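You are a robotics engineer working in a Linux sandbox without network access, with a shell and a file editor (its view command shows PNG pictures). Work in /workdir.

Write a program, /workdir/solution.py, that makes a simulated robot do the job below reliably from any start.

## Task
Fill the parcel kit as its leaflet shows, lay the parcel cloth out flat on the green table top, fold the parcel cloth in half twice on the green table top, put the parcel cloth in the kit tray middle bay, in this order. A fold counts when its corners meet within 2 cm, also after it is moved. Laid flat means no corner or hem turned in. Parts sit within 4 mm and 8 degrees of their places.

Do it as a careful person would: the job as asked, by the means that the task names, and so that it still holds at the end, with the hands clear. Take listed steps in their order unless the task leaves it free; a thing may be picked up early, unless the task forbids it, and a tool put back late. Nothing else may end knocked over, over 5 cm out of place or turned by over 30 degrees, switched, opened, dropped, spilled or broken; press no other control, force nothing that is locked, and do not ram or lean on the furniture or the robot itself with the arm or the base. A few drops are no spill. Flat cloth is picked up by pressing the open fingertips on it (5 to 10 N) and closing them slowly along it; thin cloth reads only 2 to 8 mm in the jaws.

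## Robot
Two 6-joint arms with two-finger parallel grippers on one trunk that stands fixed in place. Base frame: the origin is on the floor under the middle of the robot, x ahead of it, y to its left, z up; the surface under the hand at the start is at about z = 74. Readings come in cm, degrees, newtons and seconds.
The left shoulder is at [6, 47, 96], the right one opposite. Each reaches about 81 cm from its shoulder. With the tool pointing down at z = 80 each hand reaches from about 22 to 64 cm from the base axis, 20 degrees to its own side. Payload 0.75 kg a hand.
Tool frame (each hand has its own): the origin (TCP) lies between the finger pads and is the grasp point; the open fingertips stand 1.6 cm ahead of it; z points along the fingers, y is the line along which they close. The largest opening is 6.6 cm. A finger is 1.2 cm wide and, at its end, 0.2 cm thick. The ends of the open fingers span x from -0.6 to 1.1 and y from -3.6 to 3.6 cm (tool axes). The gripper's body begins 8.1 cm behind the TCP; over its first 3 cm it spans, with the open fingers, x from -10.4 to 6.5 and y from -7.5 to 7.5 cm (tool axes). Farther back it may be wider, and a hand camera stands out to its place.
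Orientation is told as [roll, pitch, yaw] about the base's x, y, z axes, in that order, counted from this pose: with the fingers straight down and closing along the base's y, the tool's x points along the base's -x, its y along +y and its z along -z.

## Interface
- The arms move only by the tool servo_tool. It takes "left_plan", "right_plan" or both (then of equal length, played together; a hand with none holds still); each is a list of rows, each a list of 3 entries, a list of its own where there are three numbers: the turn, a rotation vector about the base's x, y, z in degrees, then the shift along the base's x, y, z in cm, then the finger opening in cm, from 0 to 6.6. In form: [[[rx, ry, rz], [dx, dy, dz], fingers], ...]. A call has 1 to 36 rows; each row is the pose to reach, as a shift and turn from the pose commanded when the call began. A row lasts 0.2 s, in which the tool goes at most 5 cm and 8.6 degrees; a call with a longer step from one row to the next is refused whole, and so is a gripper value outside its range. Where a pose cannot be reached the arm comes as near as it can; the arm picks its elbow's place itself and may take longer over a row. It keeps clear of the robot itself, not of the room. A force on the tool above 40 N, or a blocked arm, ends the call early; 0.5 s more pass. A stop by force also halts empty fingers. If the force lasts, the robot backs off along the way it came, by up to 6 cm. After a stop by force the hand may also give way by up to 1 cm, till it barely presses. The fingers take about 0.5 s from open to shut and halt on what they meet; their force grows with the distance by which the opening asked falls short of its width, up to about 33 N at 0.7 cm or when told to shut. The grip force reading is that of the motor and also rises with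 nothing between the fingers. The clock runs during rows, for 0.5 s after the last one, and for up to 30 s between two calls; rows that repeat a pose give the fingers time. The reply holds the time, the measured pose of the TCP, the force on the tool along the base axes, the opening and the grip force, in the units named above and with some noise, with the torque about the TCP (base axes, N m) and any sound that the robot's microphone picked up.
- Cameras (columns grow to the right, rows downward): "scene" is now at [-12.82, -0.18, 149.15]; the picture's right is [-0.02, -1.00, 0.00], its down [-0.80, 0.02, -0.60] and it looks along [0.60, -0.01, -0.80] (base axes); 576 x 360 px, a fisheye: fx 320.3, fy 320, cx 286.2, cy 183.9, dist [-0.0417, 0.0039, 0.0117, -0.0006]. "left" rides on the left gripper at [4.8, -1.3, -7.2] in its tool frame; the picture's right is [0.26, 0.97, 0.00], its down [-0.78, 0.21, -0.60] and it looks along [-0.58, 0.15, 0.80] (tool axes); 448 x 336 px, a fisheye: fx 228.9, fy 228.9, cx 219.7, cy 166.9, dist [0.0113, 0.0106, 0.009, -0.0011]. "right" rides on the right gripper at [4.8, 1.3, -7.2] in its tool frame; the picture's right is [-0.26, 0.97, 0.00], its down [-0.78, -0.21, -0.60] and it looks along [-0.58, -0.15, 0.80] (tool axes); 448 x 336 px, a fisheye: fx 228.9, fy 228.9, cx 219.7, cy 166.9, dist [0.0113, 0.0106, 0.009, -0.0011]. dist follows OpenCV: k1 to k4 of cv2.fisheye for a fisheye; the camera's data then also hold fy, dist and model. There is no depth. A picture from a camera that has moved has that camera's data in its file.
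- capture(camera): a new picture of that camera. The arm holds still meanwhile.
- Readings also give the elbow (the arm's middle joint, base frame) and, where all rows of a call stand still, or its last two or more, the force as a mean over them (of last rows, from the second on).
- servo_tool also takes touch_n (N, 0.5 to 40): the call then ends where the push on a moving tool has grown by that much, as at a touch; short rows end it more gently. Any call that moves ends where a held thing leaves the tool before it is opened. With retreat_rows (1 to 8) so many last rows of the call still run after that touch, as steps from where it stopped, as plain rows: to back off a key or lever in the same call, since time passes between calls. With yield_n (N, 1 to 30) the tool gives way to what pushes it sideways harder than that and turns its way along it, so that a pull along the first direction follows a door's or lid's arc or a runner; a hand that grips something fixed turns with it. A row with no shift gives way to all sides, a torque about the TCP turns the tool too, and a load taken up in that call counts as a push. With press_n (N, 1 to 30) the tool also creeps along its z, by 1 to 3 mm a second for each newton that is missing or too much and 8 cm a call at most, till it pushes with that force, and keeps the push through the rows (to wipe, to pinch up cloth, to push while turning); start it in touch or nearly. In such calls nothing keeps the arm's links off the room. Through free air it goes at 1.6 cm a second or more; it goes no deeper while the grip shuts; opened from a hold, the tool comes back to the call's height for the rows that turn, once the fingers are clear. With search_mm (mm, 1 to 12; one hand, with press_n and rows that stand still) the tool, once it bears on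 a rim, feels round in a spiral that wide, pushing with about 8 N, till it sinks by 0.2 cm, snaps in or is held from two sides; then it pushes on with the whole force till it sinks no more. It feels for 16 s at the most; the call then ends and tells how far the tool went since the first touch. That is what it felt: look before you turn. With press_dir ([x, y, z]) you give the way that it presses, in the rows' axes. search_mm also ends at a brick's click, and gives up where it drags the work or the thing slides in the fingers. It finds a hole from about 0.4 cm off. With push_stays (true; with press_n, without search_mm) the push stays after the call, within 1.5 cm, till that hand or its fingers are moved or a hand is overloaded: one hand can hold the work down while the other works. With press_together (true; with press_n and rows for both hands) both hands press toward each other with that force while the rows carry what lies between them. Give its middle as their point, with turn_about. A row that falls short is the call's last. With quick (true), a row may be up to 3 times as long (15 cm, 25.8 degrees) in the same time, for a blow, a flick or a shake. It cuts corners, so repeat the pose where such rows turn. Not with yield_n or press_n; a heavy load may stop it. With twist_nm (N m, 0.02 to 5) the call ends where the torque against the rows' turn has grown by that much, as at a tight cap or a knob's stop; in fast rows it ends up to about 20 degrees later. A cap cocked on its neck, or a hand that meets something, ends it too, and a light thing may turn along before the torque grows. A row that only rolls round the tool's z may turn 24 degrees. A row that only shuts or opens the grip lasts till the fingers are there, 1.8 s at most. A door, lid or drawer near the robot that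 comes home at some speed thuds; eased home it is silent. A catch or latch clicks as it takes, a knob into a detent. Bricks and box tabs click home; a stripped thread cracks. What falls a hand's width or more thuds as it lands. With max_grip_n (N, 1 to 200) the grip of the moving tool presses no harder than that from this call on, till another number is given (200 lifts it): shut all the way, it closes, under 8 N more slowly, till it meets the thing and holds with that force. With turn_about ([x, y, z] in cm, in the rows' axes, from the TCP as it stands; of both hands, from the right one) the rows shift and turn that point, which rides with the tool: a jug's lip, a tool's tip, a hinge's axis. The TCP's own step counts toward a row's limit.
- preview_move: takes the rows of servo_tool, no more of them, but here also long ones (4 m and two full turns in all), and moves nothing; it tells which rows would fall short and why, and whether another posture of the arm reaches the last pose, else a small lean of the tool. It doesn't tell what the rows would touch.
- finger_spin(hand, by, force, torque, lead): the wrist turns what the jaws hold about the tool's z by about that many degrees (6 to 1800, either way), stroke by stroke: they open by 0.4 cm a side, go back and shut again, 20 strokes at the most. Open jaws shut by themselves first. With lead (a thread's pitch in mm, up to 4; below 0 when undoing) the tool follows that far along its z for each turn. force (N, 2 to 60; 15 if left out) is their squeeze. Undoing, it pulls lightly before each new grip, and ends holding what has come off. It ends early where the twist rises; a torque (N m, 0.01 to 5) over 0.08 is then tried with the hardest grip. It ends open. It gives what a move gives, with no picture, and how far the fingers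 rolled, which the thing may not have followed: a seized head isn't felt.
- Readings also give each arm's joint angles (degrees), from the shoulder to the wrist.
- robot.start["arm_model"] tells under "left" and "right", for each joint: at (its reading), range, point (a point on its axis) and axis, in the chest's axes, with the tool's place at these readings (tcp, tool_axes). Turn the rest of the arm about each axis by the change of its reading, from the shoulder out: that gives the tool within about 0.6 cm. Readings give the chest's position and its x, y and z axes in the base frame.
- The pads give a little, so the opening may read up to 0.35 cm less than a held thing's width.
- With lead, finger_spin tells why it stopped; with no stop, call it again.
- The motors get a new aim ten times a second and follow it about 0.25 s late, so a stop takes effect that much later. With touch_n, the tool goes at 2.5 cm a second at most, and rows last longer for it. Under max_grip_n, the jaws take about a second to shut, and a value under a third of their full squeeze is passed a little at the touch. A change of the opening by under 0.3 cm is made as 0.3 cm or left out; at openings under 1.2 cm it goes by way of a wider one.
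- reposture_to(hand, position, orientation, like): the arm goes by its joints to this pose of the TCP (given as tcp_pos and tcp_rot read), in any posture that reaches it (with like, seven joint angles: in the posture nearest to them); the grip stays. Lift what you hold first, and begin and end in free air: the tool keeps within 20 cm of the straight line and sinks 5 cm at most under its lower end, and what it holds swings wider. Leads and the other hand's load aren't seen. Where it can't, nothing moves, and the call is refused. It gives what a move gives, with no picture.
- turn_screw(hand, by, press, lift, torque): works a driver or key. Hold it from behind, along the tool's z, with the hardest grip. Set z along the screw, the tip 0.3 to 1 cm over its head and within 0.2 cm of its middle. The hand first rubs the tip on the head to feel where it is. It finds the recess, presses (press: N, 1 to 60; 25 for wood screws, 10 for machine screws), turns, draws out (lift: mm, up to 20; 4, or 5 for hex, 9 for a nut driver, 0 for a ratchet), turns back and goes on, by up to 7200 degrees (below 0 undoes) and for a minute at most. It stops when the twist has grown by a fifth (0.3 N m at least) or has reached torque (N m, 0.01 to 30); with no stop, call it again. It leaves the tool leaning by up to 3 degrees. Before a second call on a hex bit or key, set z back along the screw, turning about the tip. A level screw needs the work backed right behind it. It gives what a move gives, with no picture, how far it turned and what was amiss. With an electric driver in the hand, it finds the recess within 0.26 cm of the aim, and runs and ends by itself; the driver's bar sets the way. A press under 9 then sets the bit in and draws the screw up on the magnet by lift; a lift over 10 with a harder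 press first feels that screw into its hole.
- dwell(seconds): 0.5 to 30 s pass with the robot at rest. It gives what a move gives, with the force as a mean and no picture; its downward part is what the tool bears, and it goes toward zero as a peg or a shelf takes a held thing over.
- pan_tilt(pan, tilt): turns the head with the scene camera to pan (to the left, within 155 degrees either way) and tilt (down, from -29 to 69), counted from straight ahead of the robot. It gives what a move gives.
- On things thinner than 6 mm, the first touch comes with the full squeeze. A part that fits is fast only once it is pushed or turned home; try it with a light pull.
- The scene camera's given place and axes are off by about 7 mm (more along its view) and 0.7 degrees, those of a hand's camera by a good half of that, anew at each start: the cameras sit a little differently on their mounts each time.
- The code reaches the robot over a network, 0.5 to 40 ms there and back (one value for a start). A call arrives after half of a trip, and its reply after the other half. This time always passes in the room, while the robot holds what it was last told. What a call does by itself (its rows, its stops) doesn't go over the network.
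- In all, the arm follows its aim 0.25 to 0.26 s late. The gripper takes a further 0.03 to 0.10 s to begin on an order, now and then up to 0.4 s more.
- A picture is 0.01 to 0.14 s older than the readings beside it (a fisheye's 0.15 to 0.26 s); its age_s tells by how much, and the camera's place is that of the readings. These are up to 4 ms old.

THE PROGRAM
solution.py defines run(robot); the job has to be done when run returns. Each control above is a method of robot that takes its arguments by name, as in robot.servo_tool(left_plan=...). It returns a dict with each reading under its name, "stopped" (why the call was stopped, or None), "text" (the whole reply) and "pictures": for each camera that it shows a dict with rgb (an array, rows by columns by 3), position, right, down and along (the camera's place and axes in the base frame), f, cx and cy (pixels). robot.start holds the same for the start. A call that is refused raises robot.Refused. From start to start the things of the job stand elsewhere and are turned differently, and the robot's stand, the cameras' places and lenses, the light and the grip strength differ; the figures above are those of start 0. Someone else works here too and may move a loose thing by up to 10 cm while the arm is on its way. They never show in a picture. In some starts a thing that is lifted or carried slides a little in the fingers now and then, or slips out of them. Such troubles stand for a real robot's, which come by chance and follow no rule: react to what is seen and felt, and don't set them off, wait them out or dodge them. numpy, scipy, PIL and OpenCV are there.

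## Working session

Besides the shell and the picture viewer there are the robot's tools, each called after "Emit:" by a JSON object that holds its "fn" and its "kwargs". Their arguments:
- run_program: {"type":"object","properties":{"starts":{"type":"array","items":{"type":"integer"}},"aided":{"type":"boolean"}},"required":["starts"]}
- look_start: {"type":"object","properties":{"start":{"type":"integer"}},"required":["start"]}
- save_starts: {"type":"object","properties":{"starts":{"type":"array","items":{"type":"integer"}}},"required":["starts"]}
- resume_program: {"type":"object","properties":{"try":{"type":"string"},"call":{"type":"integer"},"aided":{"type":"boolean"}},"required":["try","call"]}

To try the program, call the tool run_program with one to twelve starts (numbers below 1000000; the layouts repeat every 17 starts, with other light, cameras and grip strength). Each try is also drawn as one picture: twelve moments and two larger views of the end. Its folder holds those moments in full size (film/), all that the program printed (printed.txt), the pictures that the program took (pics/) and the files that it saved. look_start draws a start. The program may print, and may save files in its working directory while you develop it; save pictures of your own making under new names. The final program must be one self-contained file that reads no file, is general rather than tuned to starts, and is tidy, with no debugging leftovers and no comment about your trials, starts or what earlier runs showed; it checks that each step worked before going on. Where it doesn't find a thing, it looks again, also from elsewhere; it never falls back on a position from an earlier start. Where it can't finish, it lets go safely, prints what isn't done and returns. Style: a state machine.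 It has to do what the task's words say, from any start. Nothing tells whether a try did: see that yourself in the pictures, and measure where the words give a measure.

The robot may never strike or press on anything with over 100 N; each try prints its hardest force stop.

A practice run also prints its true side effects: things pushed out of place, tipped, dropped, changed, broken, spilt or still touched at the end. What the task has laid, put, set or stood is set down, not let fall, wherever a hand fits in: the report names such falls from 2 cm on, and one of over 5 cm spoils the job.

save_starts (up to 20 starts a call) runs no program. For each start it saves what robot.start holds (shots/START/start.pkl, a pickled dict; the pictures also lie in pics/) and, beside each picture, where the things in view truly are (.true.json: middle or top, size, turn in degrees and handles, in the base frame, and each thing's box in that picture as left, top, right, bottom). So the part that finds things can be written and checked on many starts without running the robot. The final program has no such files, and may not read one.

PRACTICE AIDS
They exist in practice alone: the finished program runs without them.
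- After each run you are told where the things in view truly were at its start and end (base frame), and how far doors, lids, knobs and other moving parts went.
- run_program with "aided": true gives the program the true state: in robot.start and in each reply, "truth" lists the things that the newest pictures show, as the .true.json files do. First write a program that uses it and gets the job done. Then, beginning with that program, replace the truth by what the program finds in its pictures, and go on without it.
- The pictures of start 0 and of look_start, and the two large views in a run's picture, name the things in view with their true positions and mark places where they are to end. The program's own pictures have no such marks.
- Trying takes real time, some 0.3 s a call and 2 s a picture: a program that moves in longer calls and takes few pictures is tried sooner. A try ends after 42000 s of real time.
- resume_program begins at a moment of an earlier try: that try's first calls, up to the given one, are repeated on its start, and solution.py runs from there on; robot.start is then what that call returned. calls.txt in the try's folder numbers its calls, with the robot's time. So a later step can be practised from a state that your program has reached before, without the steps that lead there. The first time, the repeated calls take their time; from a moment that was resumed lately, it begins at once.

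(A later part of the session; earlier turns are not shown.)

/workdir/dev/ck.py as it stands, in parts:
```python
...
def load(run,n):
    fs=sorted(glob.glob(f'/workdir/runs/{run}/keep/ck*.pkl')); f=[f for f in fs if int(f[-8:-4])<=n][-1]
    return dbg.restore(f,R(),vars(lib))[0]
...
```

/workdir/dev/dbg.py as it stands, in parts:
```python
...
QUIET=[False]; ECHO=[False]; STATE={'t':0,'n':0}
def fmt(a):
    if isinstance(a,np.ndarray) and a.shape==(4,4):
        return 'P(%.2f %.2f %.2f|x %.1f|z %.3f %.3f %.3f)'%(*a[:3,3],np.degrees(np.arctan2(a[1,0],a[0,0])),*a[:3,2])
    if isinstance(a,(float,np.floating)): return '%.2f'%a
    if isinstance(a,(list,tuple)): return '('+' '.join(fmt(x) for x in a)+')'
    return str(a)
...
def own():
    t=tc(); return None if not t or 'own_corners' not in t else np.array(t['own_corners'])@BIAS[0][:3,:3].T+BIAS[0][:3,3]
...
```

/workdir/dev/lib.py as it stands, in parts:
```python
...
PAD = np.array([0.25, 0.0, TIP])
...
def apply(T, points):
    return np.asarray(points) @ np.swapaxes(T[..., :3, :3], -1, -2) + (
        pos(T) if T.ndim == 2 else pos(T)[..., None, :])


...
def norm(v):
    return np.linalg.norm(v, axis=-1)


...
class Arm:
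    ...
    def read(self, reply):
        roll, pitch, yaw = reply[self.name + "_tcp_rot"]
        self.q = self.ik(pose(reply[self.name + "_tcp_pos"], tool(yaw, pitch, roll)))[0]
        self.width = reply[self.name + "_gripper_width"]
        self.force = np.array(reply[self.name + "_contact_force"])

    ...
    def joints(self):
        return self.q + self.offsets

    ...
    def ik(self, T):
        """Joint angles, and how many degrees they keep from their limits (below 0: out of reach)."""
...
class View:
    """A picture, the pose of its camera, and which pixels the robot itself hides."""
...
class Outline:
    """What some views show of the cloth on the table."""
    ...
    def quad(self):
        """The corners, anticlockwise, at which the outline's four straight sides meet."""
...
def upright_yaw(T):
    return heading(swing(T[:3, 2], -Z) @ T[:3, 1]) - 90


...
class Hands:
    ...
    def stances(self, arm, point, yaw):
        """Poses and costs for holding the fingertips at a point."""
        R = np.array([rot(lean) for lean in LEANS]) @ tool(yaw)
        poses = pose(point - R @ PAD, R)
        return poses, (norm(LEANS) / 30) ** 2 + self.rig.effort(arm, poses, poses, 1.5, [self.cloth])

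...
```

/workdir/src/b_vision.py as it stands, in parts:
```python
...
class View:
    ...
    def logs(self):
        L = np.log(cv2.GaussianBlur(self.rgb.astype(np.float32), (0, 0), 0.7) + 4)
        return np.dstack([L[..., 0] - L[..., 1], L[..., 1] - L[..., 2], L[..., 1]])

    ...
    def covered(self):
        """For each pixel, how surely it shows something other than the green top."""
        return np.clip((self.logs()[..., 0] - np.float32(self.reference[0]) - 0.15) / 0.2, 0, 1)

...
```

```bash
cd /workdir && cat dev/fake.py dev/t22.py dev/ck.py dev/build.py; ls shots | head -30; grep -n "def covered" -A22 src/b_vision.py; grep -n "class Chart" -A32 src/b_vision.py
```

```text
# kinematic stand-in for the robot, to catch coding errors
import sys,pickle,json; sys.path.insert(0,'/workdir/dev')
import dbg; dbg.ECHO[0]=True
import numpy as np
def make(G,s,filled=True):
    import t11
    for k in ('Rig','Finder','Kit','View','LEAFLET','Heap','Chart'): setattr(t11,k,G[k])
    rig,f,kit=t11.build(s); start=rig.robot.start
    truth=json.load(open(f'/workdir/shots/{s}/pics/000_scene.true.json'))['things']
    from scipy.spatial.transform import Rotation as Ro
    class Fake:
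        class Refused(Exception): pass
        def __init__(s): s.start=start; s.T={a.name:a.park.copy() for a in rig.arms}; s.w={a.name:6.6 for a in rig.arms}; s.t=0
        def reply(s,**k):
            r=dict(time=s.t,stopped=None,text='',truth=truth,**k)
            for n,T in s.T.items():
                r[n+'_tcp_pos']=T[:3,3].tolist(); r[n+'_tcp_rot']=Ro.from_matrix(T[:3,:3]@G['DOWN']).as_euler('xyz',True).tolist(); r[n+'_gripper_width']=max(s.w[n],.35); r[n+'_contact_force']=[0,0,0]
            return r
        def servo_tool(s,left_plan=None,right_plan=None,**o):
            for n,p in (('left',left_plan),('right',right_plan)):
                if p:
                    assert len(p)<=36
                    a=np.array([[0]*6]+[r[0]+r[1] for r in p]); d=np.diff(a,axis=0); assert G['norm'](d[:,3:]).max()<5.01 and G['norm'](d[:,:3]).max()<8.7
                    s.T[n]=G['pose'](s.T[n][:3,3]+p[-1][1],G['rot'](p[-1][0])@s.T[n][:3,:3]); s.w[n]=p[-1][2]
            s.t+=.5+.2*len(left_plan or right_plan); return s.reply()
        def capture(s,camera):
            p=dict(start['pictures'][camera])
            if getattr(s,'poly',None) is not None:
                import cv2
                h,w=p['rgb'].shape[:2]; a=getattr(rig,camera,None); F=a.tcp@a.mount if a else G['camera_pose'](p)
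                uv=np.stack(np.meshgrid(np.arange(w),np.arange(h)),-1).reshape(-1,1,2).astype(np.float64)
                d=cv2.fisheye.undistortPoints(uv,np.array([[p['f'],0,p['cx']],[0,p['fy'],p['cy']],[0,0,1]]),np.array(p['dist'],float))[:,0]
                d=np.c_[d,np.ones(len(d))]@F[:3,:3].T; P=F[:3,3]+d*((74.15-F[2,3])/np.minimum(d[:,2],-1e-3))[:,None]
                m=np.zeros((2000,2000),np.uint8); cv2.fillPoly(m,[np.int32((np.array(s.poly)[:,:2]+(0,100))*10)],1)
                c=np.clip(np.int32((P[:,:2]+(0,100))*10),0,1999); ins=m[c[:,1],c[:,0]].reshape(h,w,1)
                p['rgb']=np.uint8(np.where(ins,(215,205,180),(85,125,95)))
                if a:
                    v=G['View'](p,F); [v.hide(G['apply'](a.tcp,x)) for x in G['finger_points'](a.width,(1.6,-5,-7))]; p['rgb'][v.hidden>0]=(40,40,36)
            return s.reply(pictures={camera:p})
        def pan_tilt(s,**k): return s.reply()
        def dwell(s,**k): return s.reply()
    rig.robot=Fake()
    for a in rig.arms: a.command=a.park.copy(); a.trail[:]=0; a.learn=lambda m:None
    job=G['Job'].__new__(G['Job']); job.__init__(rig.robot); job.rig,job.finder,job.kit=rig,f,kit; job.cloth=G['Cloth'](rig,f); f.front=max(17.9,f.tray.T[0,3]-17); f.overview=lambda: None; f.follow=lambda *a: None; rig.robot.truth=truth
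    for a in rig.arms+[None]: rig.picture(a)
    while kit.slot and filled:
        sl=kit.slot; t=next(t for t in rig.things if t.shape is not None and getattr(t.shape,'name','')==sl.shape.name and not t.placed); t.T,t.placed,sl.thing=sl.T,True,t
    return job
if __name__=='__main__':
    G={'__name__':'x'}; exec(compile(open('/workdir/solution.py').read(),'/workdir/solution.py','exec'),G)
    for s in eval(sys.argv[1]):
        job=make(G,s); print('==',s,job.STATES[sys.argv[2] if len(sys.argv)>2 else 'finish'](job))
# the cloth states on the kinematic stand-in with a drawn cloth
import sys,time; sys.path.insert(0,'/workdir/dev')
import fake,dbg,lib; from lib import *
G=vars(lib); dbg.ECHO[0]=False; dbg.QUIET[0]=True; L=[]
lib.log=lambda *a: L.append(a)
def show(*keys): 
    r=' ; '.join(' '.join(dbg.fmt(x) for x in a) for a in L if a[0] in keys); L.clear(); return r
def rect(m,a,b): return np.array([m+s*a/2+t*b/2 for s,t in ((1,1),(1,-1),(-1,-1),(-1,1))])
def step(job,st):
    t0,r0=time.process_time(),job.rig.robot.t
    try: n=job.STATES[st](job)
    except Retry as e: n='RETRY '+str(e)
    return '%s>%s %.0fcpu %.0fs'%(st,n,time.process_time()-t0,job.rig.robot.t-r0)
for s in eval(sys.argv[1]):
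    job=fake.make(G,s); R=job.rig.robot; c=job.cloth; print('==',s,'front',job.finder.front,'board %.1f'%c.board,flush=True)
    c.hands.stretch=lambda p:[37,25,45][s%3]
    if 'heap' in sys.argv:
        t=next(t for t in R.truth if t['name']=='parcel cloth'); P=np.array(t['corners']+t['own_corners'])[:,:2]; R.poly=cv2.convexHull(np.float32(P))[:,0]
        print(step(job,'inspect'),step(job,'spread'),show('pair','lay')[:330])
    if 'fold' in sys.argv:
        near=np.clip(c.board-SHORT-4.4,job.finder.front+1.3,max(22,job.finder.front+1.3)); Rz=turn(2,float(s%5-2)*2)
        R.poly=rect(on_table((near+SHORT/2,float(__import__('os').environ.get('YC',2)))),Rz@X*SHORT,Rz@Y*LONG); c.expect(R.poly.mean(0),X*SHORT,Y*LONG)
        for k in (1,2):
            ex=[]; orig=c.expect; c.expect=lambda *a:(ex.append(a),orig(*a))
            print(step(job,'inspect'),step(job,'fold'),[(int(a[2]),a[3].round().tolist(),a[4].tolist(),round(float(a[6]),1)) for a in L if a[0]=='fold way'],'tilts',[round(float(np.degrees(np.arccos(-T[2,2])))) for a in L if a[0]=='fold plan' for p in a[1] for T in p]); L.clear()
            if not ex: break
            R.poly=rect(*ex[0]); c.expect=orig
        else: print(step(job,'inspect'),step(job,'stow'),show('stow')[:250],step(job,'check'))
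# load a checkpoint offline: job=load('009_start15',36)
import sys,pickle,json,glob,time; sys.path.insert(0,'/workdir/dev')
import dbg; dbg.QUIET[0]=True
import lib; from lib import *
from PIL import Image
from cam import mont
class R:
    class Refused(Exception): pass
def load(run,n):
    fs=sorted(glob.glob(f'/workdir/runs/{run}/keep/ck*.pkl')); f=[f for f in fs if int(f[-8:-4])<=n][-1]
    return dbg.restore(f,R(),vars(lib))[0]
def shot(job,run,name):
    """the program's picture pics/NAME as a view"""
    p=json.load(open(f'/workdir/runs/{run}/pics/{name}.json')); p['rgb']=np.array(Image.open(f'/workdir/runs/{run}/pics/{name}.png').convert('RGB')); return p
def view_at(run,n,width=6.6,job=None):
    d=f'/workdir/runs/{run}'; caps=[int(l.split()[0]) for l in open(d+'/calls.txt') if ' capture' in l]
    pics=[f.split('/')[-1][:-4] for f in sorted(glob.glob(d+'/pics/*.png')) if '/000_' not in f]
    job=job or load(run,n-1); name=pics[caps.index(n)]; p=shot(job,run,name)
    if 'scene' in name: return job,View(p,job.rig.calibration.scene if job.rig.calibration else camera_pose(p),job.rig.reference)
    a=getattr(job.rig,name[4:]); m0=job.rig.calibration.mounts[job.rig.arms.index(a)]
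    st=pickle.load(open(f'/workdir/shots/{int(run.split("start")[1])}/start.pkl','rb')); a0=Arm(a.name,st)
    off=pos(camera_pose(st['pictures'][a.name]))-pos(a0.fk(a0.q)@m0)
    a.q=a.ik(shifted(camera_pose(p),-off)@inv(m0))[0]
    v=View(p,a.tcp@a.mount,job.rig.reference); v.arm=a; v.hide_fingers(a.tcp,width); return job,v
import glob,sys,re
# usage: build.py [final | driver.py]
src=''.join(open(f).read() for f in sorted(glob.glob('/workdir/src/*.py')))
open('/workdir/dev/lib.py','w').write(src)
a=sys.argv[1] if len(sys.argv)>1 else None
if a=='final': src=''.join(l for l in src.splitlines(True) if not l.rstrip().endswith('# DBG'))
elif a and a!='dev': src+='\n\n'+open(a).read()
if a: open('/workdir/solution.py','w').write(src)
0
1
10
11
12
13
14
15
16
2
3
4
5
6
7
8
9
66:    def covered(self):
67-        """For each pixel, how surely it shows something other than the green top."""
68-        return np.clip((self.logs()[..., 0] - np.float32(self.reference[0]) - 0.15) / 0.2, 0, 1)
69-
70-    @property
71-    def eye(self):
72-        return pos(self.frame)
73-
74-    def pixel(self, points):
75-        local = (np.asarray(points) - self.eye) @ self.frame[:3, :3]
76-        f, fy, cx, cy, k = self.lens
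77-        radius = norm(local[..., :2]) + 1e-9
78-        angle = np.minimum(np.arctan2(radius, local[..., 2]), 1.6)
79-        a2 = angle * angle
80-        bent = angle * (1 + a2 * (k[0] + a2 * (k[1] + a2 * (k[2] + a2 * k[3])))) / radius
81-        return np.stack([cx + f * bent * local[..., 0], cy + fy * bent * local[..., 1]], -1)
82-
83-    def hide(self, points, grow=0):
84-        """Marks the convex body with these corners as hidden."""
85-        a, b = np.triu_indices(len(points), 1)
86-        share = np.linspace(0, 1, 5)[:, None, None]
87-        pixels = self.pixel((points[a] * share + points[b] * (1 - share)).reshape(-1, 3))
88-        hull = cv2.convexHull(np.int32(pixels.round()))
123:class Chart:
124-    """A grid over a level patch, rows along x and columns along y."""
125-
126-    def __init__(self, low, high, step):
127-        self.low, self.step = np.array(low[:2], float), step
128-        axes = [np.arange(a, b, step) for a, b in zip(low[:2], high[:2])]
129-        self.xy = mesh(*axes).reshape(len(axes[0]), len(axes[1]), 2)
130-
131-    def draw(self, view, image, z):
132-        """The image as it lies at height z, and where the view sees it."""
133-        points = on_table(self.xy, z - TABLE)
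134-        return sample(image, view.pixel(points)), view.sees(points)
135-
136-    def place(self, cells):
137-        return self.low + self.step * np.asarray(cells, float)
138-
139-    def cell(self, xy):
140-        return (np.asarray(xy)[..., :2] - self.low) / self.step
141-
142-
143-# ---------------------------------------------------------------- shapes
144-
145-def box_distance(points, half):
146-    beyond = np.abs(points) - half
147-    return norm(np.maximum(beyond, 0)) + np.minimum(beyond.max(-1), 0)
148-
149-
150-def line_edge(a, b, outward, step=0.45):
151-    a, b = np.array([*a, 0.0]), np.array([*b, 0.0])
152-    count = max(2, int(norm(b - a) / step))
153-    points = a + (np.arange(count)[:, None] + 0.5) / count * (b - a)
154-    return np.hstack([points, np.tile(np.r_[unit(b - a), outward, 0], (count, 1))])
155-
```

```bash
cd /workdir && grep -h "] lay " runs/014_start*/log.txt | awk '{print $4,$5,$6,$7,$8,$9}' | sort -n | tr '\n' ';'; echo; grep -n "class View" -A95 src/b_vision.py | sed -n 1,100p
```

```text
14.03 1.00 24.00 48.50 26.80 4.60;14.75 -1.00 24.00 48.50 26.80 4.60;15.11 1.00 24.00 48.50 22.00 0;20.45 1.00 24.00 48.50 26.80 4.60;21.69 1.00 24.00 48.50 22.00 0;21.88 1.00 24.00 48.50 26.80 4.60;22.39 -1.00 24.00 47.83 29.50 7.97;22.39 1.00 24.00 48.50 22.00 0;23.16 1.00 24.00 47.83 26.80 5.27;24.12 -1.00 24.00 44.61 22.00 3.69;24.16 -1.00 24.00 44.61 22.00 3.69;24.78 1.00 24.00 47.83 32.50 10.97;26.23 -1.00 24.00 48.50 26.80 4.60;30.35 1.00 24.00 47.83 26.50 4.97;32.66 1.00 22.50 51.60 26.80 0.00;32.69 1.00 23.16 52.26 26.80 0.00;33.54 1.00 19.20 48.30 26.80 0.00;33.72 1.00 21.84 50.94 26.80 0.00;34.62 -1.00 19.20 48.30 26.80 0.00;35.32 -1.00 20.71 49.81 26.80 0.00;35.45 -1.00 19.20 48.30 26.80 0.00;35.59 1.00 22.50 51.60 26.80 0.00;35.62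 1.00 22.50 51.60 26.80 0.00;36.00 -1.00 20.71 49.81 26.80 0.00;36.14 -1.00 22.00 51.10 26.80 0.00;36.32 -1.00 19.20 48.30 26.80 0.00;36.42 1.00 20.71 49.81 26.80 0.00;36.83 -1.00 22.00 51.10 26.80 0.00;36.85 1.00 19.20 48.30 26.80 0.00;36.89 1.00 22.00 51.10 26.80 0.00;36.92 1.00 20.71 49.81 26.80 0.00;36.97 -1.00 22.50 51.60 26.80 0.00;36.97 1.00 22.50 51.60 26.80 0.00;37.17 -1.00 22.50 51.60 26.80 0.00;37.24 -1.00 20.71 49.81 26.80 0.00;37.39 1.00 22.00 51.10 26.80 0.00;37.67 1.00 19.20 48.30 26.80 0.00;37.80 -1.00 19.20 48.30 26.80 0.00;38.46 -1.00 22.00 51.10 26.80 0.00;40.05 1.00 24.00 48.50 23.00 0.80;46.69 -1.00 24.00 47.65 23.00 1.65;48.19 -1.00 24.00 48.50 23.00 0.80;48.49 1.00 24.00 47.65 23.00 1.65;53.77 1.00 24.00 48.50 23.00 0.80;53.85 -1.00 24.00 48.50 23.00 0.80;
25:class View:
26-    """A picture, the pose of its camera, and which pixels the robot itself hides."""
27-
28-    def __init__(self, picture, frame, reference=None):
29-        self.lens = tuple(picture[k] for k in ("f", "fy", "cx", "cy", "dist"))
30-        self.frame = frame
31-        self.rgb = np.asarray(picture["rgb"], np.uint8)
32-        self.hidden = np.zeros(self.rgb.shape[:2], np.uint8)
33-        self.arm = self.q = None
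34-        self.floor = 0.0
35-        logs = self.logs().reshape(-1, 3)[::5]
36-        green = logs[(logs[:, 0] < -0.14) & (logs[:, 1] > 0.05) & (logs[:, 2] > 3.8)]
37-        if len(green) < 0.02 * len(logs) and reference is not None:
38-            self.reference = reference
39-        else:
40-            green = green[norm(green[:, :2] - np.median(green[:, :2], 0)) < 0.08]
41-            self.reference = np.median(green, 0)
42-        self.maps = None
43-
44-    def logs(self):
45-        L = np.log(cv2.GaussianBlur(self.rgb.astype(np.float32), (0, 0), 0.7) + 4)
46-        return np.dstack([L[..., 0] - L[..., 1], L[..., 1] - L[..., 2], L[..., 1]])
47-
48-    def share(self, *materials):
49-        """For each pixel, the chance that it shows one of these materials."""
50-        if self.maps is None:
51-            colour = self.logs() - self.reference.astype(np.float32)
52-            noise = 0.015 * np.exp(-np.minimum(colour[..., 2], 0))
53-            odds = {}
54-            for name, (lit, shaded, spread) in MATERIALS.items():
55-                scale = np.float32([1 / spread, 1 / spread, 1 / 0.16])
56-                way = np.float32(np.subtract(shaded, lit)) * scale
57-                miss = (colour - np.float32(lit)) * scale
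58-                miss -= np.clip(miss @ way / (way @ way), 0, 1)[..., None] * way
59-                widen = 1 + (noise / spread) ** 2
60-                square = (miss[..., 0] ** 2 + miss[..., 1] ** 2) / widen + miss[..., 2] ** 2
61-                odds[name] = (1 + square / 6) ** -4.5
62-            total = sum(odds.values()) + 0.004
63-            self.maps = {name: np.uint8(255 * value / total) for name, value in odds.items()}
64-        return sum(self.maps[name].astype(np.float32) for name in materials) / 255
65-
66-    def covered(self):
67-        """For each pixel, how surely it shows something other than the green top."""
68-        return np.clip((self.logs()[..., 0] - np.float32(self.reference[0]) - 0.15) / 0.2, 0, 1)
69-
70-    @property
71-    def eye(self):
72-        return pos(self.frame)
73-
74-    def pixel(self, points):
75-        local = (np.asarray(points) - self.eye) @ self.frame[:3, :3]
76-        f, fy, cx, cy, k = self.lens
77-        radius = norm(local[..., :2]) + 1e-9
78-        angle = np.minimum(np.arctan2(radius, local[..., 2]), 1.6)
79-        a2 = angle * angle
80-        bent = angle * (1 + a2 * (k[0] + a2 * (k[1] + a2 * (k[2] + a2 * k[3])))) / radius
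81-        return np.stack([cx + f * bent * local[..., 0], cy + fy * bent * local[..., 1]], -1)
82-
83-    def hide(self, points, grow=0):
84-        """Marks the convex body with these corners as hidden."""
85-        a, b = np.triu_indices(len(points), 1)
86-        share = np.linspace(0, 1, 5)[:, None, None]
87-        pixels = self.pixel((points[a] * share + points[b] * (1 - share)).reshape(-1, 3))
88-        hull = cv2.convexHull(np.int32(pixels.round()))
89-        cv2.fillConvexPoly(self.hidden, hull, 1)
90-        if grow:
91-            cv2.polylines(self.hidden, [hull], True, 1, 2 * grow)
92-
93-    def hide_fingers(self, T, opening):
94-        for finger in finger_points(opening, (TIP, -5, -7)):
95-            self.hide(apply(T, finger), 4)
96-        dark = cv2.morphologyEx(np.uint8(self.share("black", "robot") > 0.3), cv2.MORPH_OPEN, np.ones((3, 3)))
97-        self.hidden &= cv2.dilate(cv2.morphologyEx(dark, cv2.MORPH_CLOSE, np.ones((9, 9))), np.ones((7, 7)))
98-
99-    def hide_balls(self, centres, radii):
100-        for (u, v), size in zip(self.pixel(centres), self.lens[0] * radii / norm(centres - self.eye)):
101-            cv2.circle(self.hidden, (int(u), int(v)), int(size) + 2, 1, -1)
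102-
103-    def sees(self, points):
104-        u = self.pixel(points)
105-        height, width = self.hidden.shape
106-        inside = (u > 2).all(-1) & (u < (width - 3, height - 3)).all(-1)
107-        inside &= norm(u - self.lens[2:4]) < 1.08 * self.lens[0]
108-        rays = points - self.eye
109-        drop = np.clip((STAND[1][2] - self.eye[2]) / np.minimum(rays[..., 2], -1e-6), 0, 1)
110-        behind_stand = (drop < 1) & (self.eye[0] + drop * rays[..., 0] < STAND[1][0])
111-        inside &= points[..., 2] > self.floor
112-        return inside & ~behind_stand & (sample(self.hidden, u, cv2.INTER_NEAREST) == 0)
113-
114-
115-def sample(image, pixels, how=cv2.INTER_LINEAR):
116-    flat = np.float32(pixels).reshape(-1, 2)
117-    count = len(flat)
118-    flat = np.vstack([flat, np.zeros((1024 - count % 1024, 2), np.float32)]).reshape(-1, 1024, 2)
119-    values = cv2.remap(image, flat, None, how, borderMode=cv2.BORDER_REPLICATE)
120-    return values.reshape((-1,) + image.shape[2:])[:count].reshape(np.shape(pixels)[:-1] + image.shape[2:])
```

```bash
cd /workdir && cat > dev/vw.py <<'EOF'
# load kept views
import sys,pickle,glob; sys.path.insert(0,'/workdir/dev')
import dbg; dbg.QUIET[0]=True
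import lib; from lib import *
from PIL import Image
def vload(f):
    d=pickle.load(open(f,'rb')); v=View.__new__(View); v.rgb,v.lens,v.frame,v.hidden,v.reference=[d[k] for k in ('rgb','lens','frame','hidden','reference')]; v.floor=0; v.maps=None; v.arm=None; v.d=d; v.n=int(f.split('view')[-1][:4]); v.name=f.split('/')[-1][9:-4]
    t=next((t for t in d['truth'] if t['name']=='parcel cloth'),None); v.t=t; v.own=apply(d['bias'],np.array(t['own_corners'])) if t and 'own_corners' in t else None
    return v
def views(run,pat='*'): return [vload(f) for f in sorted(glob.glob(f'/workdir/runs/{run}/keep/view{pat}.pkl'))]
EOF
cat > dev/t24.py <<'EOF'
from vw import *
import os
for run in sorted(os.listdir('/workdir/runs')):
    if not run.startswith('014_start') or not os.path.isdir('/workdir/runs/'+run): continue
    V=views(run,'*_v-*'); shown=0
    for k,v in enumerate(V):
        if v.name=='v-scene' and v.t and v.t['lies_open']>0.93 and k>2 and V[k-1].name!='v-scene' and V[k-2].name!='v-scene' and shown<2:
            front=17.9 if v.d['tray'][0,3]<36.5 else 22
            try: a,b=Outline([v],front).quad(),Outline(V[k-2:k],front).quad()
            except Exception as e: print(run,v.n,e); continue
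            o=v.own[[norm(v.own-p).argmin() for p in b]]; a=a[[norm(a-p).argmin() for p in b]]
            print(run[4:],v.n,v.t['lies_open'],'near x %.1f'%b[:,0].min(),'scene-hand',(a-b)[:,:2].round(1).tolist(),'hand-true',(b-o)[:,:2].round(1).tolist()); shown+=1
EOF
python3 dev/t24.py
```

```text
start20 331 0.98 near x 20.4 scene-hand [[1.9, -0.0], [0.3, 0.1], [0.3, 0.2], [2.2, 0.1]] hand-true [[-0.0, 0.1], [0.4, -0.2], [0.5, -0.5], [-0.3, 0.2]]
start20 357 0.96 near x 20.1 scene-hand [[1.0, 0.1], [0.6, -0.0], [-0.3, 0.3], [0.5, 0.2]] hand-true [[-0.5, -0.1], [-0.3, -0.0], [-1.2, 0.6], [-0.5, 0.1]]
start21 340 0.94 near x 22.3 scene-hand [[-0.7, 0.2], [0.1, 0.0], [0.1, 0.2], [0.0, 0.2]] hand-true [[1.2, 0.0], [0.6, 0.1], [1.1, -0.4], [0.2, 0.0]]
start21 371 0.97 near x 21.5 scene-hand [[-0.6, 0.4], [0.1, 0.1], [-0.0, 0.5], [0.8, 0.3]] hand-true [[-0.1, -0.2], [0.4, -0.5], [0.4, 0.3], [-0.8, 0.0]]
start22 376 0.94 near x 15.1 scene-hand [[3.6, 0.5], [0.3, -0.8], [0.4, 0.3], [4.1, 0.6]] hand-true [[-0.3, -0.1], [0.4, 0.9], [1.0, -0.3], [-0.2, 2.9]]
start22 408 0.97 near x 17.3 scene-hand [[4.8, -0.2], [0.1, -0.0], [0.5, 0.4], [1.8, -0.2]] hand-true [[-0.3, -0.1], [0.3, -0.4], [-0.7, 0.1], [-0.0, 0.8]]
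start24 394 0.96 near x 21.2 scene-hand [[0.9, 0.5], [0.1, 0.3], [0.5, 0.6], [0.1, 0.3]] hand-true [[-0.3, -1.1], [-0.7, -0.6], [-0.2, -0.5], [-0.8, -0.1]]
start24 416 0.96 near x 21.2 scene-hand [[-0.0, -0.3], [0.1, 0.2], [0.3, 0.6], [0.1, 0.2]] hand-true [[-0.1, -0.2], [-0.2, 0.0], [-0.8, -0.1], [-0.6, -0.1]]
start29 476 0.96 near x 22.2 scene-hand [[0.2, 1.3], [0.3, 0.6], [0.1, 0.2], [-0.1, 0.5]] hand-true [[-0.1, -1.9], [0.5, -0.8], [0.5, -0.2], [0.2, -0.5]]
start31 435 0.96 near x 21.1 scene-hand [[-0.1, 0.3], [0.3, 0.3], [-0.3, 0.1], [-0.1, 0.3]] hand-true [[1.6, 0.0], [-0.1, -0.3], [1.4, -0.4], [2.0, 1.1]]
```

```bash
cd /workdir && cat > dev/t25.py <<'EOF'
from vw import *
from cam import mont
import os
ims=[]
for run in sorted(os.listdir('/workdir/runs')):
    if not run.startswith('014_start') or not os.path.isdir('/workdir/runs/'+run): continue
    fs=sorted(glob.glob(f'/workdir/runs/{run}/keep/view*_v-*.pkl'))[:14]; out={}
    for f in fs:
        v=vload(f); L=v.logs()-v.reference; m=(L[...,2]>0.35)&(v.hidden==0)
        if m.sum()<500: continue
        lo=np.percentile(L[m][:,0],5); sat=(v.rgb[m].min(-1)>245).mean()
        if v.name not in out or lo<out[v.name][0]: out[v.name]=(lo,sat,v.reference,v)
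    print(run[4:],' | '.join('%s %.2f sat %.2f ref %s'%(k[2:],*o[:2],o[2].round(2)) for k,o in sorted(out.items())))
    if run.endswith('18'):
        for k,o in out.items(): v=o[3]; ims+=[cv2.resize(v.rgb,(448,300)),cv2.resize(np.dstack([np.uint8(255*v.covered())]*3),(448,300))]
Image.fromarray(np.hstack([np.vstack(ims[i:i+2]) for i in range(0,len(ims),2)])).resize((1000,446)).save('/workdir/pics/a.png')
EOF
python3 dev/t25.py; sed -n 1,24p src/b_vision.py
```

```text
start17 left 0.28 sat 0.10 ref [-0.28  0.27  4.93] | right 0.35 sat 0.00 ref [-0.28  0.32  4.88] | scene 0.34 sat 0.00 ref [-0.29  0.32  4.64]
start18 left 0.20 sat 0.00 ref [-0.2  0.3  5.1] | right 0.25 sat 0.00 ref [-0.25  0.33  5.12] | scene 0.35 sat 0.00 ref [-0.32  0.3   4.79]
start19 left 0.29 sat 0.01 ref [-0.32  0.26  4.7 ] | right 0.34 sat 0.00 ref [-0.25  0.32  4.65] | scene 0.33 sat 0.00 ref [-0.31  0.31  4.44]
start20 left 0.28 sat 0.03 ref [-0.28  0.27  4.85] | right 0.30 sat 0.00 ref [-0.26  0.3   4.71] | scene 0.33 sat 0.00 ref [-0.27  0.29  4.58]
start21 left 0.24 sat 0.28 ref [-0.24  0.32  5.04] | right 0.38 sat 0.00 ref [-0.28  0.29  4.67] | scene 0.32 sat 0.00 ref [-0.3   0.32  4.64]
start22 left 0.29 sat 0.00 ref [-0.3   0.22  4.88] | right 0.37 sat 0.01 ref [-0.29  0.25  4.94] | scene 0.34 sat 0.00 ref [-0.26  0.27  4.65]
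start24 left 0.33 sat 0.00 ref [-0.32  0.27  4.92] | right 0.35 sat 0.00 ref [-0.34  0.28  4.9 ] | scene 0.34 sat 0.00 ref [-0.35  0.3   4.73]
start25 left 0.28 sat 0.30 ref [-0.28  0.23  4.85] | right 0.36 sat 0.03 ref [-0.31  0.25  4.84] | scene 0.33 sat 0.00 ref [-0.34  0.23  4.61]
start26 left 0.29 sat 0.01 ref [-0.28  0.33  4.72] | right 0.35 sat 0.00 ref [-0.26  0.34  4.63] | scene 0.32 sat 0.00 ref [-0.28  0.35  4.49]
start28 left 0.27 sat 0.01 ref [-0.27  0.26  4.94] | right 0.29 sat 0.08 ref [-0.31  0.26  4.94] | scene 0.33 sat 0.00 ref [-0.3   0.29  4.75]
start29 left 0.30 sat 0.00 ref [-0.28  0.33  4.77] | right 0.33 sat 0.13 ref [-0.33  0.3   4.87] | scene 0.33 sat 0.00 ref [-0.3   0.34  4.56]
start31 left 0.23 sat 0.08 ref [-0.27  0.26  5.1 ] | right 0.30 sat 0.00 ref [-0.3   0.29  5.07] | scene 0.33 sat 0.00 ref [-0.28  0.31  4.76]
# ---------------------------------------------------------------- pictures

# Each material runs from a lit to a shaded end in (log R/G, log G/B, log G), all taken
# relative to the table top in the same picture; the last number is its spread in colour.
MATERIALS = {
    "table": ((0.00, 0.00, 0.15), (0.04, -0.01, -0.9), 0.050),
    "black": ((0.37, -0.21, -0.5), (0.35, -0.17, -1.9), 0.055),
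    "robot": ((0.36, -0.13, -0.6), (0.33, -0.05, -2.2), 0.055),
    "pink": ((0.63, -0.26, 0.35), (0.72, -0.27, -0.6), 0.045),
    "cavity": ((0.75, -0.28, -0.6), (0.95, -0.28, -1.5), 0.060),
    "wood": ((0.61, 0.17, 0.25), (0.72, 0.30, -0.9), 0.045),
    "thread": ((0.50, 0.12, 0.45), (0.50, 0.15, -0.5), 0.045),
    "amber": ((0.62, 0.50, 0.25), (0.70, 1.15, -0.4), 0.085),
    "cap": ((-0.20, 0.16, 0.25), (-0.42, 0.30, -0.5), 0.070),
    "white": ((0.35, -0.14, 0.90), (0.35, -0.12, -0.2), 0.030),
    "tinted": ((0.34, -0.05, 0.45), (0.28, 0.08, -0.35), 0.032),
    "cloth": ((0.41, -0.10, 0.70), (0.42, -0.05, -0.6), 0.030),
    "wax": ((0.85, -0.20, 0.05), (1.50, -0.03, -0.9), 0.085),
    "dark wax": ((1.08, -0.09, -1.1), (1.70, 0.05, -2.0), 0.110),
    "handle": ((0.62, -0.05, -0.5), (0.78, 0.12, -1.4), 0.075),
}
STAND = (np.array([-30.0, -59.0, 0.0]), np.array([17.9, 59.0, 83.7]))
```

View /workdir/pics/a.png

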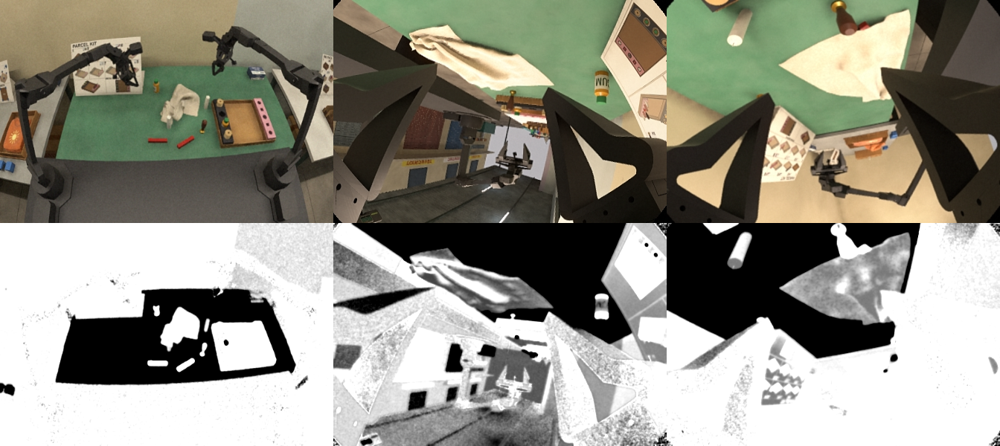

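```bash
cd /workdir && python3 - <<'EOF'
p='src/b_vision.py'; s=open(p).read()
old=s[s.index('    def covered(self):'):s.index('    @property\n    def eye')]
new='''    def covered(self):
        """For each pixel, how surely it shows something other than the green top; glare bleaches colours."""
        logs = self.logs()
        glare = np.clip((logs[..., 2] - 5.25) / 0.2, 0, 1)
        return np.clip((logs[..., 0] - np.float32(self.reference[0]) + 0.13 * glare - 0.15) / 0.2, 0, 1)

'''
open(p,'w').write(s.replace(old,new))
EOF
python3 dev/build.py; cat > dev/t26.py <<'EOF'
from vw import *
import os
# false coverage of the table and missed cloth, in the over-exposed runs
for run in ('014_start18','014_start21','014_start31','014_start25'):
    out=[]
    for f in sorted(glob.glob(f'/workdir/runs/{run}/keep/view*_v-[lr]*.pkl'))[:16]:
        v=vload(f); c=v.covered(); m=(v.hidden==0); mid=cv2.erode(np.uint8((c>0.2)&(c<0.8)&m),np.ones((5,5))).sum(); out.append(int(mid))
    print(run,out)
EOF
python3 dev/t26.py; for s in 17 26 28; do grep -n "RETRY the hands cannot" -B6 runs/014_start$s/log.txt | cut -c1-210 | head -16; echo; done
```

```text
014_start18 [1251, 2, 232, 924, 12591, 254, 6096, 4302, 1566, 2971, 14808, 1694, 469, 6270, 6350, 2342]
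014_start21 [4012, 6, 1, 9925, 13, 2, 2, 2926, 0, 8192, 83, 4950, 147, 0, 4, 10573]
014_start31 [1745, 2090, 488, 1, 7515, 147, 5488, 5547, 1, 7, 3280, 3777, 0, 251, 2755, 4926]
014_start25 [5359, 0, 3665, 4872, 149, 0, 5492, 1239, 1034, 2788, 0, 0, 3905, 1196, 187, 1977]
325-[346 674] pair 1.08 1.48 1.00 ((left [35.29 17.55] -23.54 0.49) (right [41.96 -6.28] 55.96 0.52))
326-[350 682] gone 1.40
327-[353 687] pressed (([ 0.12 -0.07  0.26] [-2.8  3.  11.6] 0.09) ([-0.01 -0.08  0.08] [-2.8 -3.5  8.2] 0.16))
328-[354 696] shut (([ 0.13 -0.09  0.25] [-0.3  1.1 14.3] 0.29) ([-0.1   0.04  0.08] [-4.1 -3.1  9.2] 0.17))
329-[355 698] lifted (0.26 0.17)
330-[368 718] lay 37.67 1.00 19.20 48.30 26.80 0.00
331:[368 718] RETRY the hands cannot carry the cloth that way
332-[368 718] STATE regain CHECKPOINT 368 36.19 -15.96 717.80
333:[368 718] RETRY the hands cannot carry the cloth that way
334-[368 718] STATE regain CHECKPOINT 368 36.19 -15.96 717.80
335:[368 718] RETRY the hands cannot carry the cloth that way
336-[368 718] STATE regain CHECKPOINT 368 36.19 -15.96 717.80
337:[368 718] RETRY the hands cannot carry the cloth that way
338-[368 718] STATE regain CHECKPOINT 368 36.19 -15.96 717.80
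339:[368 718] RETRY the hands cannot carry the cloth that way
340-[368 718] STATE regain CHECKPOINT 368 36.19 -15.96 717.80

327-[310 646] pair 2.23 1.28 1.00 ((left [41.26  5.74] -78.88 0.07) (right [ 46.78 -17.45] 55.55 0.47))
328-[314 654] gone 3.80
329-[317 658] pressed (([ 0.08 -0.06  0.13] [-0.1 -2.  10.6] 0.27) ([ 0.02 -0.04  0.14] [-1.1 -1.1 11.9] 0.05))
330-[318 671] shut (([0.39 0.09 0.14] [-1.9  3.  10. ] 0.38) ([ 0.06 -0.08  0.15] [ 0.2  0.3 12.6] 0.22))
331-[320 674] lifted (0.38 0.08)
332-[343 707] lay 53.77 1.00 24.00 48.50 23.00 0.80
333:[343 707] RETRY the hands cannot carry the cloth that way
334-[343 707] STATE regain CHECKPOINT 343 35.97 -23.82 706.90
335:[343 707] RETRY the hands cannot carry the cloth that way
336-[343 707] STATE regain CHECKPOINT 343 35.97 -23.82 706.90
337:[343 707] RETRY the hands cannot carry the cloth that way
338-[343 707] STATE regain CHECKPOINT 343 35.97 -23.82 706.90
339:[343 707] RETRY the hands cannot carry the cloth that way
340-[343 707] STATE regain CHECKPOINT 343 35.97 -23.82 706.90
341:[343 707] RETRY the hands cannot carry the cloth that way
342-[343 707] STATE regain CHECKPOINT 343 35.97 -23.82 706.90

294-[381 924] learn: outlier right [-0.13 -0.6   0.87  0.38 -0.38 -0.33]
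295-[383 924] gone 0.76
296-[386 929] pressed (([-0.07  0.15  0.09] [-2.5  3.6  8.7] 0.02) ([-0.07  0.   -0.02] [-0.1  1.1  9.3] 0.10))
297-[387 937] shut (([0.19 0.37 0.09] [ 3.7 -4.   9.5] 0.50) ([-0.   -0.   -0.03] [-3.5 -4.6  9. ] 0.27))
298-[388 938] lifted (0.18 0.27)
299-[406 966] lay 46.69 -1.00 24.00 47.65 23.00 1.65
300:[406 966] RETRY the hands cannot carry the cloth that way
```

```bash
cd /workdir && cat > dev/t27.py <<'EOF'
from ck import *
for run,n in (('014_start17',368),('014_start26',343),('014_start28',406)):
    job=load(run,n); c=job.cloth; h=c.hands; print(run,'board',c.board,'leaflet',dbg.fmt(job.finder.leaflet.T))
    for a in job.rig.arms:
        print(' ',a.name,dbg.fmt(a.tcp),a.joints.round(),a.width,'yaw',upright_yaw(a.tcp).round())
        y=apply(a.tcp,PAD)[1]
        for p in ((51,y,103),(44,y,104),(38,y,89),(29,y,75),(21.5,y,74.7)):
            poses,costs=h.stances(a,np.array(p,float),upright_yaw(a.tcp)); q,m=a.ik(poses); ok=np.isfinite(costs)
            print('    ',np.round(p),ok.sum(),(m>1).sum(),q[ok,5].round()[:6])
EOF
python3 dev/t27.py
```

```text
014_start17 board 51.720804026379994 leaflet P(52.00 37.50 74.00|x 2.0|z 0.000 0.000 1.000)
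  left P(35.78 21.86 107.68|x 134.7|z -0.060 -0.211 -0.976) [ 34.   3.  84.  12.  89. -12.] 0.26 yaw -46.0
     [ 51.  22. 103.] 27 27 [-16. -16. -19. -20. -18. -15.]
     [ 44.  22. 104.] 37 37 [-12. -11. -12. -13. -14. -16.]
     [38. 22. 89.] 45 45 [ -8.  -2.  -7. -11. -15. -19.]
     [29. 22. 75.] 37 41 [  2.   9.   1.  -7. -15. -22.]
     [22. 22. 75.] 10 41 [ -9. -25. -44.   5. -12. -33.]
  right P(35.75 -15.81 107.59|x -134.2|z -0.001 0.006 -1.000) [46. 15. 68.  0. 97.  1.] 0.17 yaw 46.0
     [ 51. -16. 103.] 22 22 [ -9. -10. -12. -13. -16. -10.]
     [ 44. -16. 104.] 31 31 [ -6. -10.  -9.  -7.  -6.  -4.]
     [ 38. -16.  89.] 44 44 [ -2. -12. -12.  -9.  -5.  -2.]
     [ 29. -16.  75.] 6 43 [16. 30. 49.  5. 16. 32.]
     [ 22. -16.  75.] 1 43 [9.]
014_start26 board 55.99913060265713 leaflet P(56.65 22.75 74.00|x 4.7|z 0.000 0.000 1.000)
  left P(36.11 29.93 107.72|x 132.7|z 0.063 -0.204 -0.977) [ 24.  -8.  97.   9.  83. -24.] 0.36 yaw -48.0
     [ 51.  30. 103.] 34 34 [-27. -25. -27. -27. -29. -31.]
     [ 44.  30. 104.] 39 39 [-23. -20. -22. -24. -26. -28.]
     [38. 30. 89.] 49 49 [-19. -11. -16. -22. -27. -31.]
     [29. 30. 75.] 37 40 [-11.   2.  -8. -18. -28. -37.]
     [22. 30. 75.] 10 37 [-19. -37. -60.  -2. -22. -44.]
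  right P(36.20 -23.81 107.41|x -135.1|z -0.003 -0.001 -1.000) [37.  4. 82.  0. 94. -7.] 0.08 yaw 45.0
     [ 51. -24. 103.] 29 29 [-18. -21. -19. -16. -14. -14.]
     [ 44. -24. 104.] 37 37 [-14. -19. -17. -16. -14. -13.]
     [ 38. -24.  89.] 46 46 [ -9. -22. -21. -17. -12.  -8.]
     [ 29. -24.  75.] 0 42 []
     [ 22. -24.  75.] 1 41 [-47.]
014_start28 board 51.14805292048276 leaflet P(53.10 30.35 74.00|x -5.3|z 0.000 0.000 1.000)
  left P(35.35 26.49 107.60|x 43.8|z 0.055 -0.209 -0.976) [  30.   -6.   95.    9.   82. -106.] 0.17 yaw -136.0
     [ 51.  26. 103.] 32 32 [-111. -110. -112. -114. -115. -113.]
     [ 44.  26. 104.] 39 39 [-107. -104. -106. -107. -109. -111.]
     [38. 26. 89.] 47 47 [-102.  -96. -100. -105. -110. -114.]
     [29. 26. 75.] 30 38 [ -93.  -83.  -92. -102. -111. -119.]
     [22. 26. 75.] 9 37 [-103. -121. -106. -128. -156.  -88.]
  right P(35.05 -20.29 107.01|x -44.6|z 0.186 0.064 -0.980) [ 45.  -0.  89.  -5.  81. -90.] 0.27 yaw -224.0
     [ 51. -20. 103.] 25 25 [-105. -107. -103. -102. -104. -106.]
     [ 44. -20. 104.] 36 36 [-100. -105. -104. -102. -101. -100.]
     [ 38. -20.  89.] 44 44 [ -96. -108. -107. -104.  -99.  -95.]
     [ 29. -20.  75.] 21 40 [ -86. -112. -110. -103.  -96.  -87.]
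     [ 22. -20.  75.] 6 40 [-113.  -97. -121. -101. -103.  -84.]
```

```bash
cd /workdir && python3 - <<'EOF'
import glob,numpy as np,cv2
from PIL import Image
ims=[]
for s in (17,18,19,20,21,22,24,25,26,28,29,31):
    f=sorted(glob.glob(f'runs/014_start{s}/dbg/*_top.jpg'))[0]; im=np.array(Image.open(f))[45:345,30:360].copy(); cv2.putText(im,str(s),(4,16),0,.6,(255,255,255),2); ims.append(im)
Image.fromarray(np.vstack([np.hstack(ims[i:i+4]) for i in range(0,12,4)])).save('pics/a.png')
EOF
for s in 17 18 19 20 21 22 24 25 26 28 29 31; do echo -n "$s: "; grep -m1 -A0 "] pair " runs/014_start$s/log.txt | cut -d' ' -f4- | cut -c1-110 | tr '\n' ' '; grep -m1 "] lay " runs/014_start$s/log.txt | cut -d' ' -f4,5; done
```

```text
17: 1.08 1.48 1.00 ((left [35.29 17.55] -23.54 0.49) (right [41.96 -6.28] 55.96 0.52)) 37.67 1.00
18: 3.23 4.87 1.00 ((left [47.45  0.93] -102.91 0.06) (right [ 45.12 -18.03] 29.08 0.42)) 32.69 1.00
19: 1.93 1.47 1.00 ((left [37.69  3.71] 8.14 0.09) (right [ 44.56 -14.08] 53.89 0.67)) 23.16 1.00
20: 1.45 2.23 1.00 ((left [37.45 -2.13] -0.90 0.37) (right [ 46.47 -25.5 ] 67.32 0.51)) 36.92 1.00
21: 2.44 1.18 1.00 ((left [27.27  8.99] -22.42 0.09) (right [ 38.87 -25.42] 61.96 0.32)) 32.66 1.00
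22: 2.22 1.10 1.00 ((left [39.87  1.83] -72.36 0.04) (right [ 43.64 -18.28] 47.27 0.61)) 36.85 1.00
24: 2.14 1.87 1.00 ((left [37.86  1.01] 9.25 0.12) (right [ 43.91 -18.72] 48.63 0.47)) 21.69 1.00
25: 1.61 2.56 1.00 ((left [41.1   0.26] 22.71 0.25) (right [ 47.18 -17.7 ] 42.53 0.64)) 22.39 1.00
26: 2.23 1.28 1.00 ((left [41.26  5.74] -78.88 0.07) (right [ 46.78 -17.45] 55.55 0.47)) 53.77 1.00
28: 1.67 3.21 -1.00 ((left [39.29  3.55] -84.03 0.28) (right [61.87 -6.92] -157.68 0.71)) 46.69 -1.00
29: 2.15 2.31 1.00 ((left [49.86  5.08] -82.11 0.21) (right [ 46.84 -19.35] 44.66 0.38)) 35.62 1.00
31: 1.27 1.33 1.00 ((left [38.87  3.31] -69.19 0.32) (right [ 40.86 -18.6 ] 49.97 0.58)) 36.89 1.00
```

View /workdir/pics/a.png

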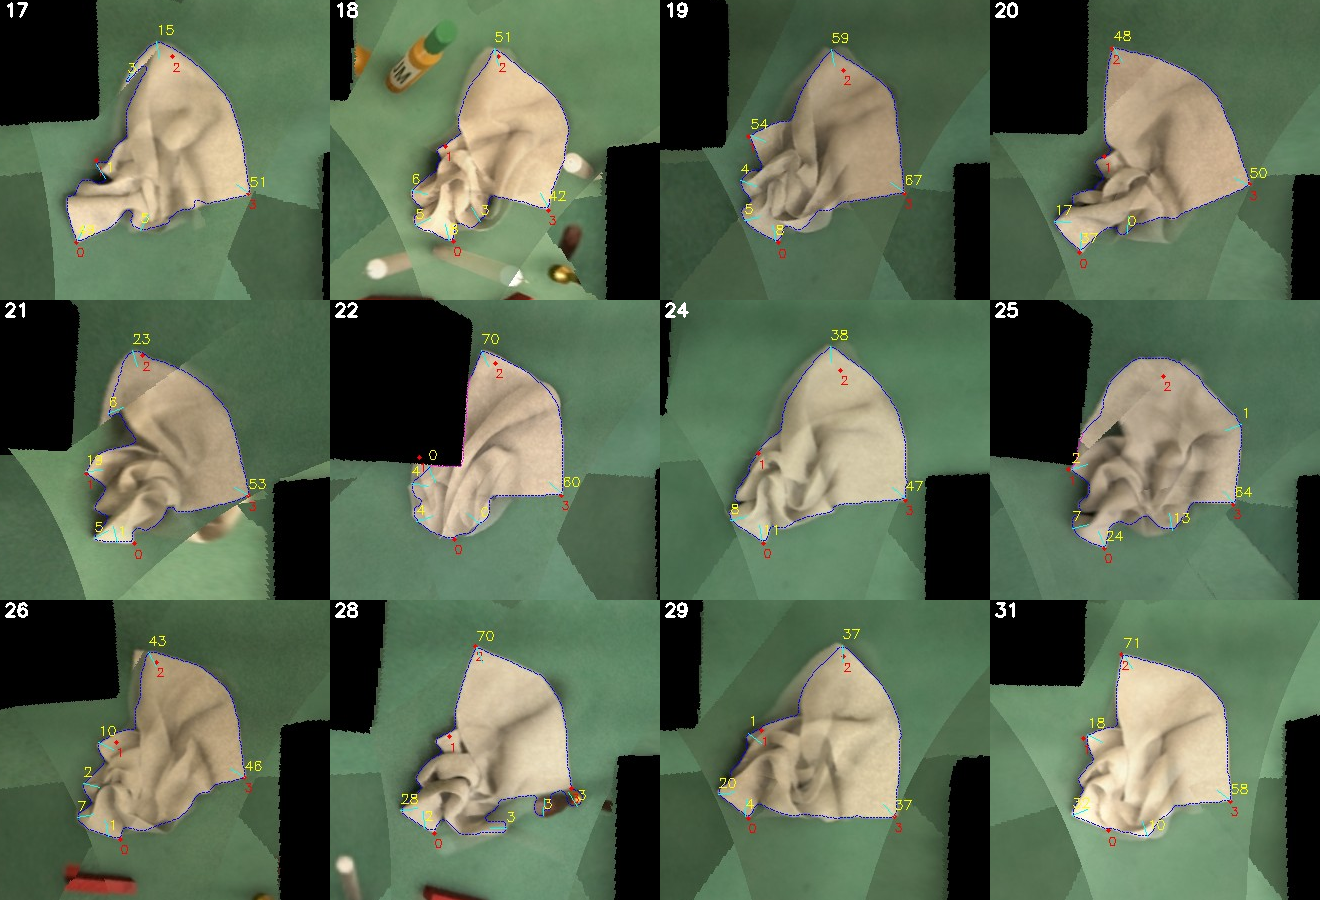

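```bash
cd /workdir && for s in 17 18 19 20 21 22 24 25 26 28 29 31; do echo -n "$s: "; grep -E "TRUE look|\] lay |STATE fold|STATE fetch|RETRY" runs/014_start$s/log.txt | awk '/TRUE look/{for(i=1;i<=NF;i++) if($i=="open") {printf "%s ",$(i+1); st=1}} /\] lay /{printf "[%.0f %+d] ",$4,$5} /STATE fold/{printf "FOLD "} /STATE fetch/{printf "fetch "} /RETRY/{if(st) printf "R "}'; echo; done; python3 - <<'EOF'
import glob,numpy as np,cv2
from PIL import Image
rows=[]
for s in (19,24,25,29):
    fs=sorted(glob.glob(f'/workdir/runs/014_start{s}/dbg/*_top.jpg'))[1:6]; ims=[cv2.resize(np.array(Image.open(f)),(260,260),interpolation=cv2.INTER_AREA) for f in fs]; ims+=[np.zeros((260,260,3),np.uint8)]*(5-len(ims)); rows.append(np.hstack(ims))
Image.fromarray(np.vstack(rows)).save('/workdir/pics/a.png')
EOF
```

```text
17: 0.33 [38 +1] R R R R R R R R R R R 
18: 0.29 [33 +1] 0.60 [40 +1] 0.59 [14 +1] 0.38 [54 -1] R 0.28 [26 -1] 
19: 0.31 [23 +1] 0.51 [22 -1] 0.45 [30 +1] 0.79 [25 +1] 0.68 [34 +1] 
20: 0.36 [37 +1] 0.98 [37 -1] 0.96 [36 +1] 0.93 [36 -1] 0.95 [35 -1] 
21: 0.32 fetch 0.64 [33 +1] 0.94 [37 -1] 0.97 FOLD 0.52 FOLD 0.28 [36 +1] 
22: 0.27 [37 +1] 0.94 [38 -1] 0.97 FOLD 0.41 [24 -1] 0.35 [24 -1] 
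24: 0.32 [22 +1] 0.62 [37 -1] 0.96 [36 -1] 0.96 [37 +1] 0.95 [38 -1] 
25: 0.34 R 0.25 [22 +1] 0.28 [48 -1] 0.48 [34 +1] 0.70 
26: 0.30 [54 +1] R R R R R R R R R R R 
28: 0.31 [47 -1] R 0.39 [48 +1] 0.44 [35 -1] 0.54 [36 -1] 0.55 [35 -1] 
29: 0.33 [36 +1] 0.92 [37 -1] 0.92 [37 +1] 0.96 FOLD 0.47 FOLD 0.28 [22 +1] 
31: 0.32 [37 +1] 0.96 FOLD 0.50 FOLD R 0.25 [15 -1] 0.25 [15 +1] 0.45 [20 +1] 
```

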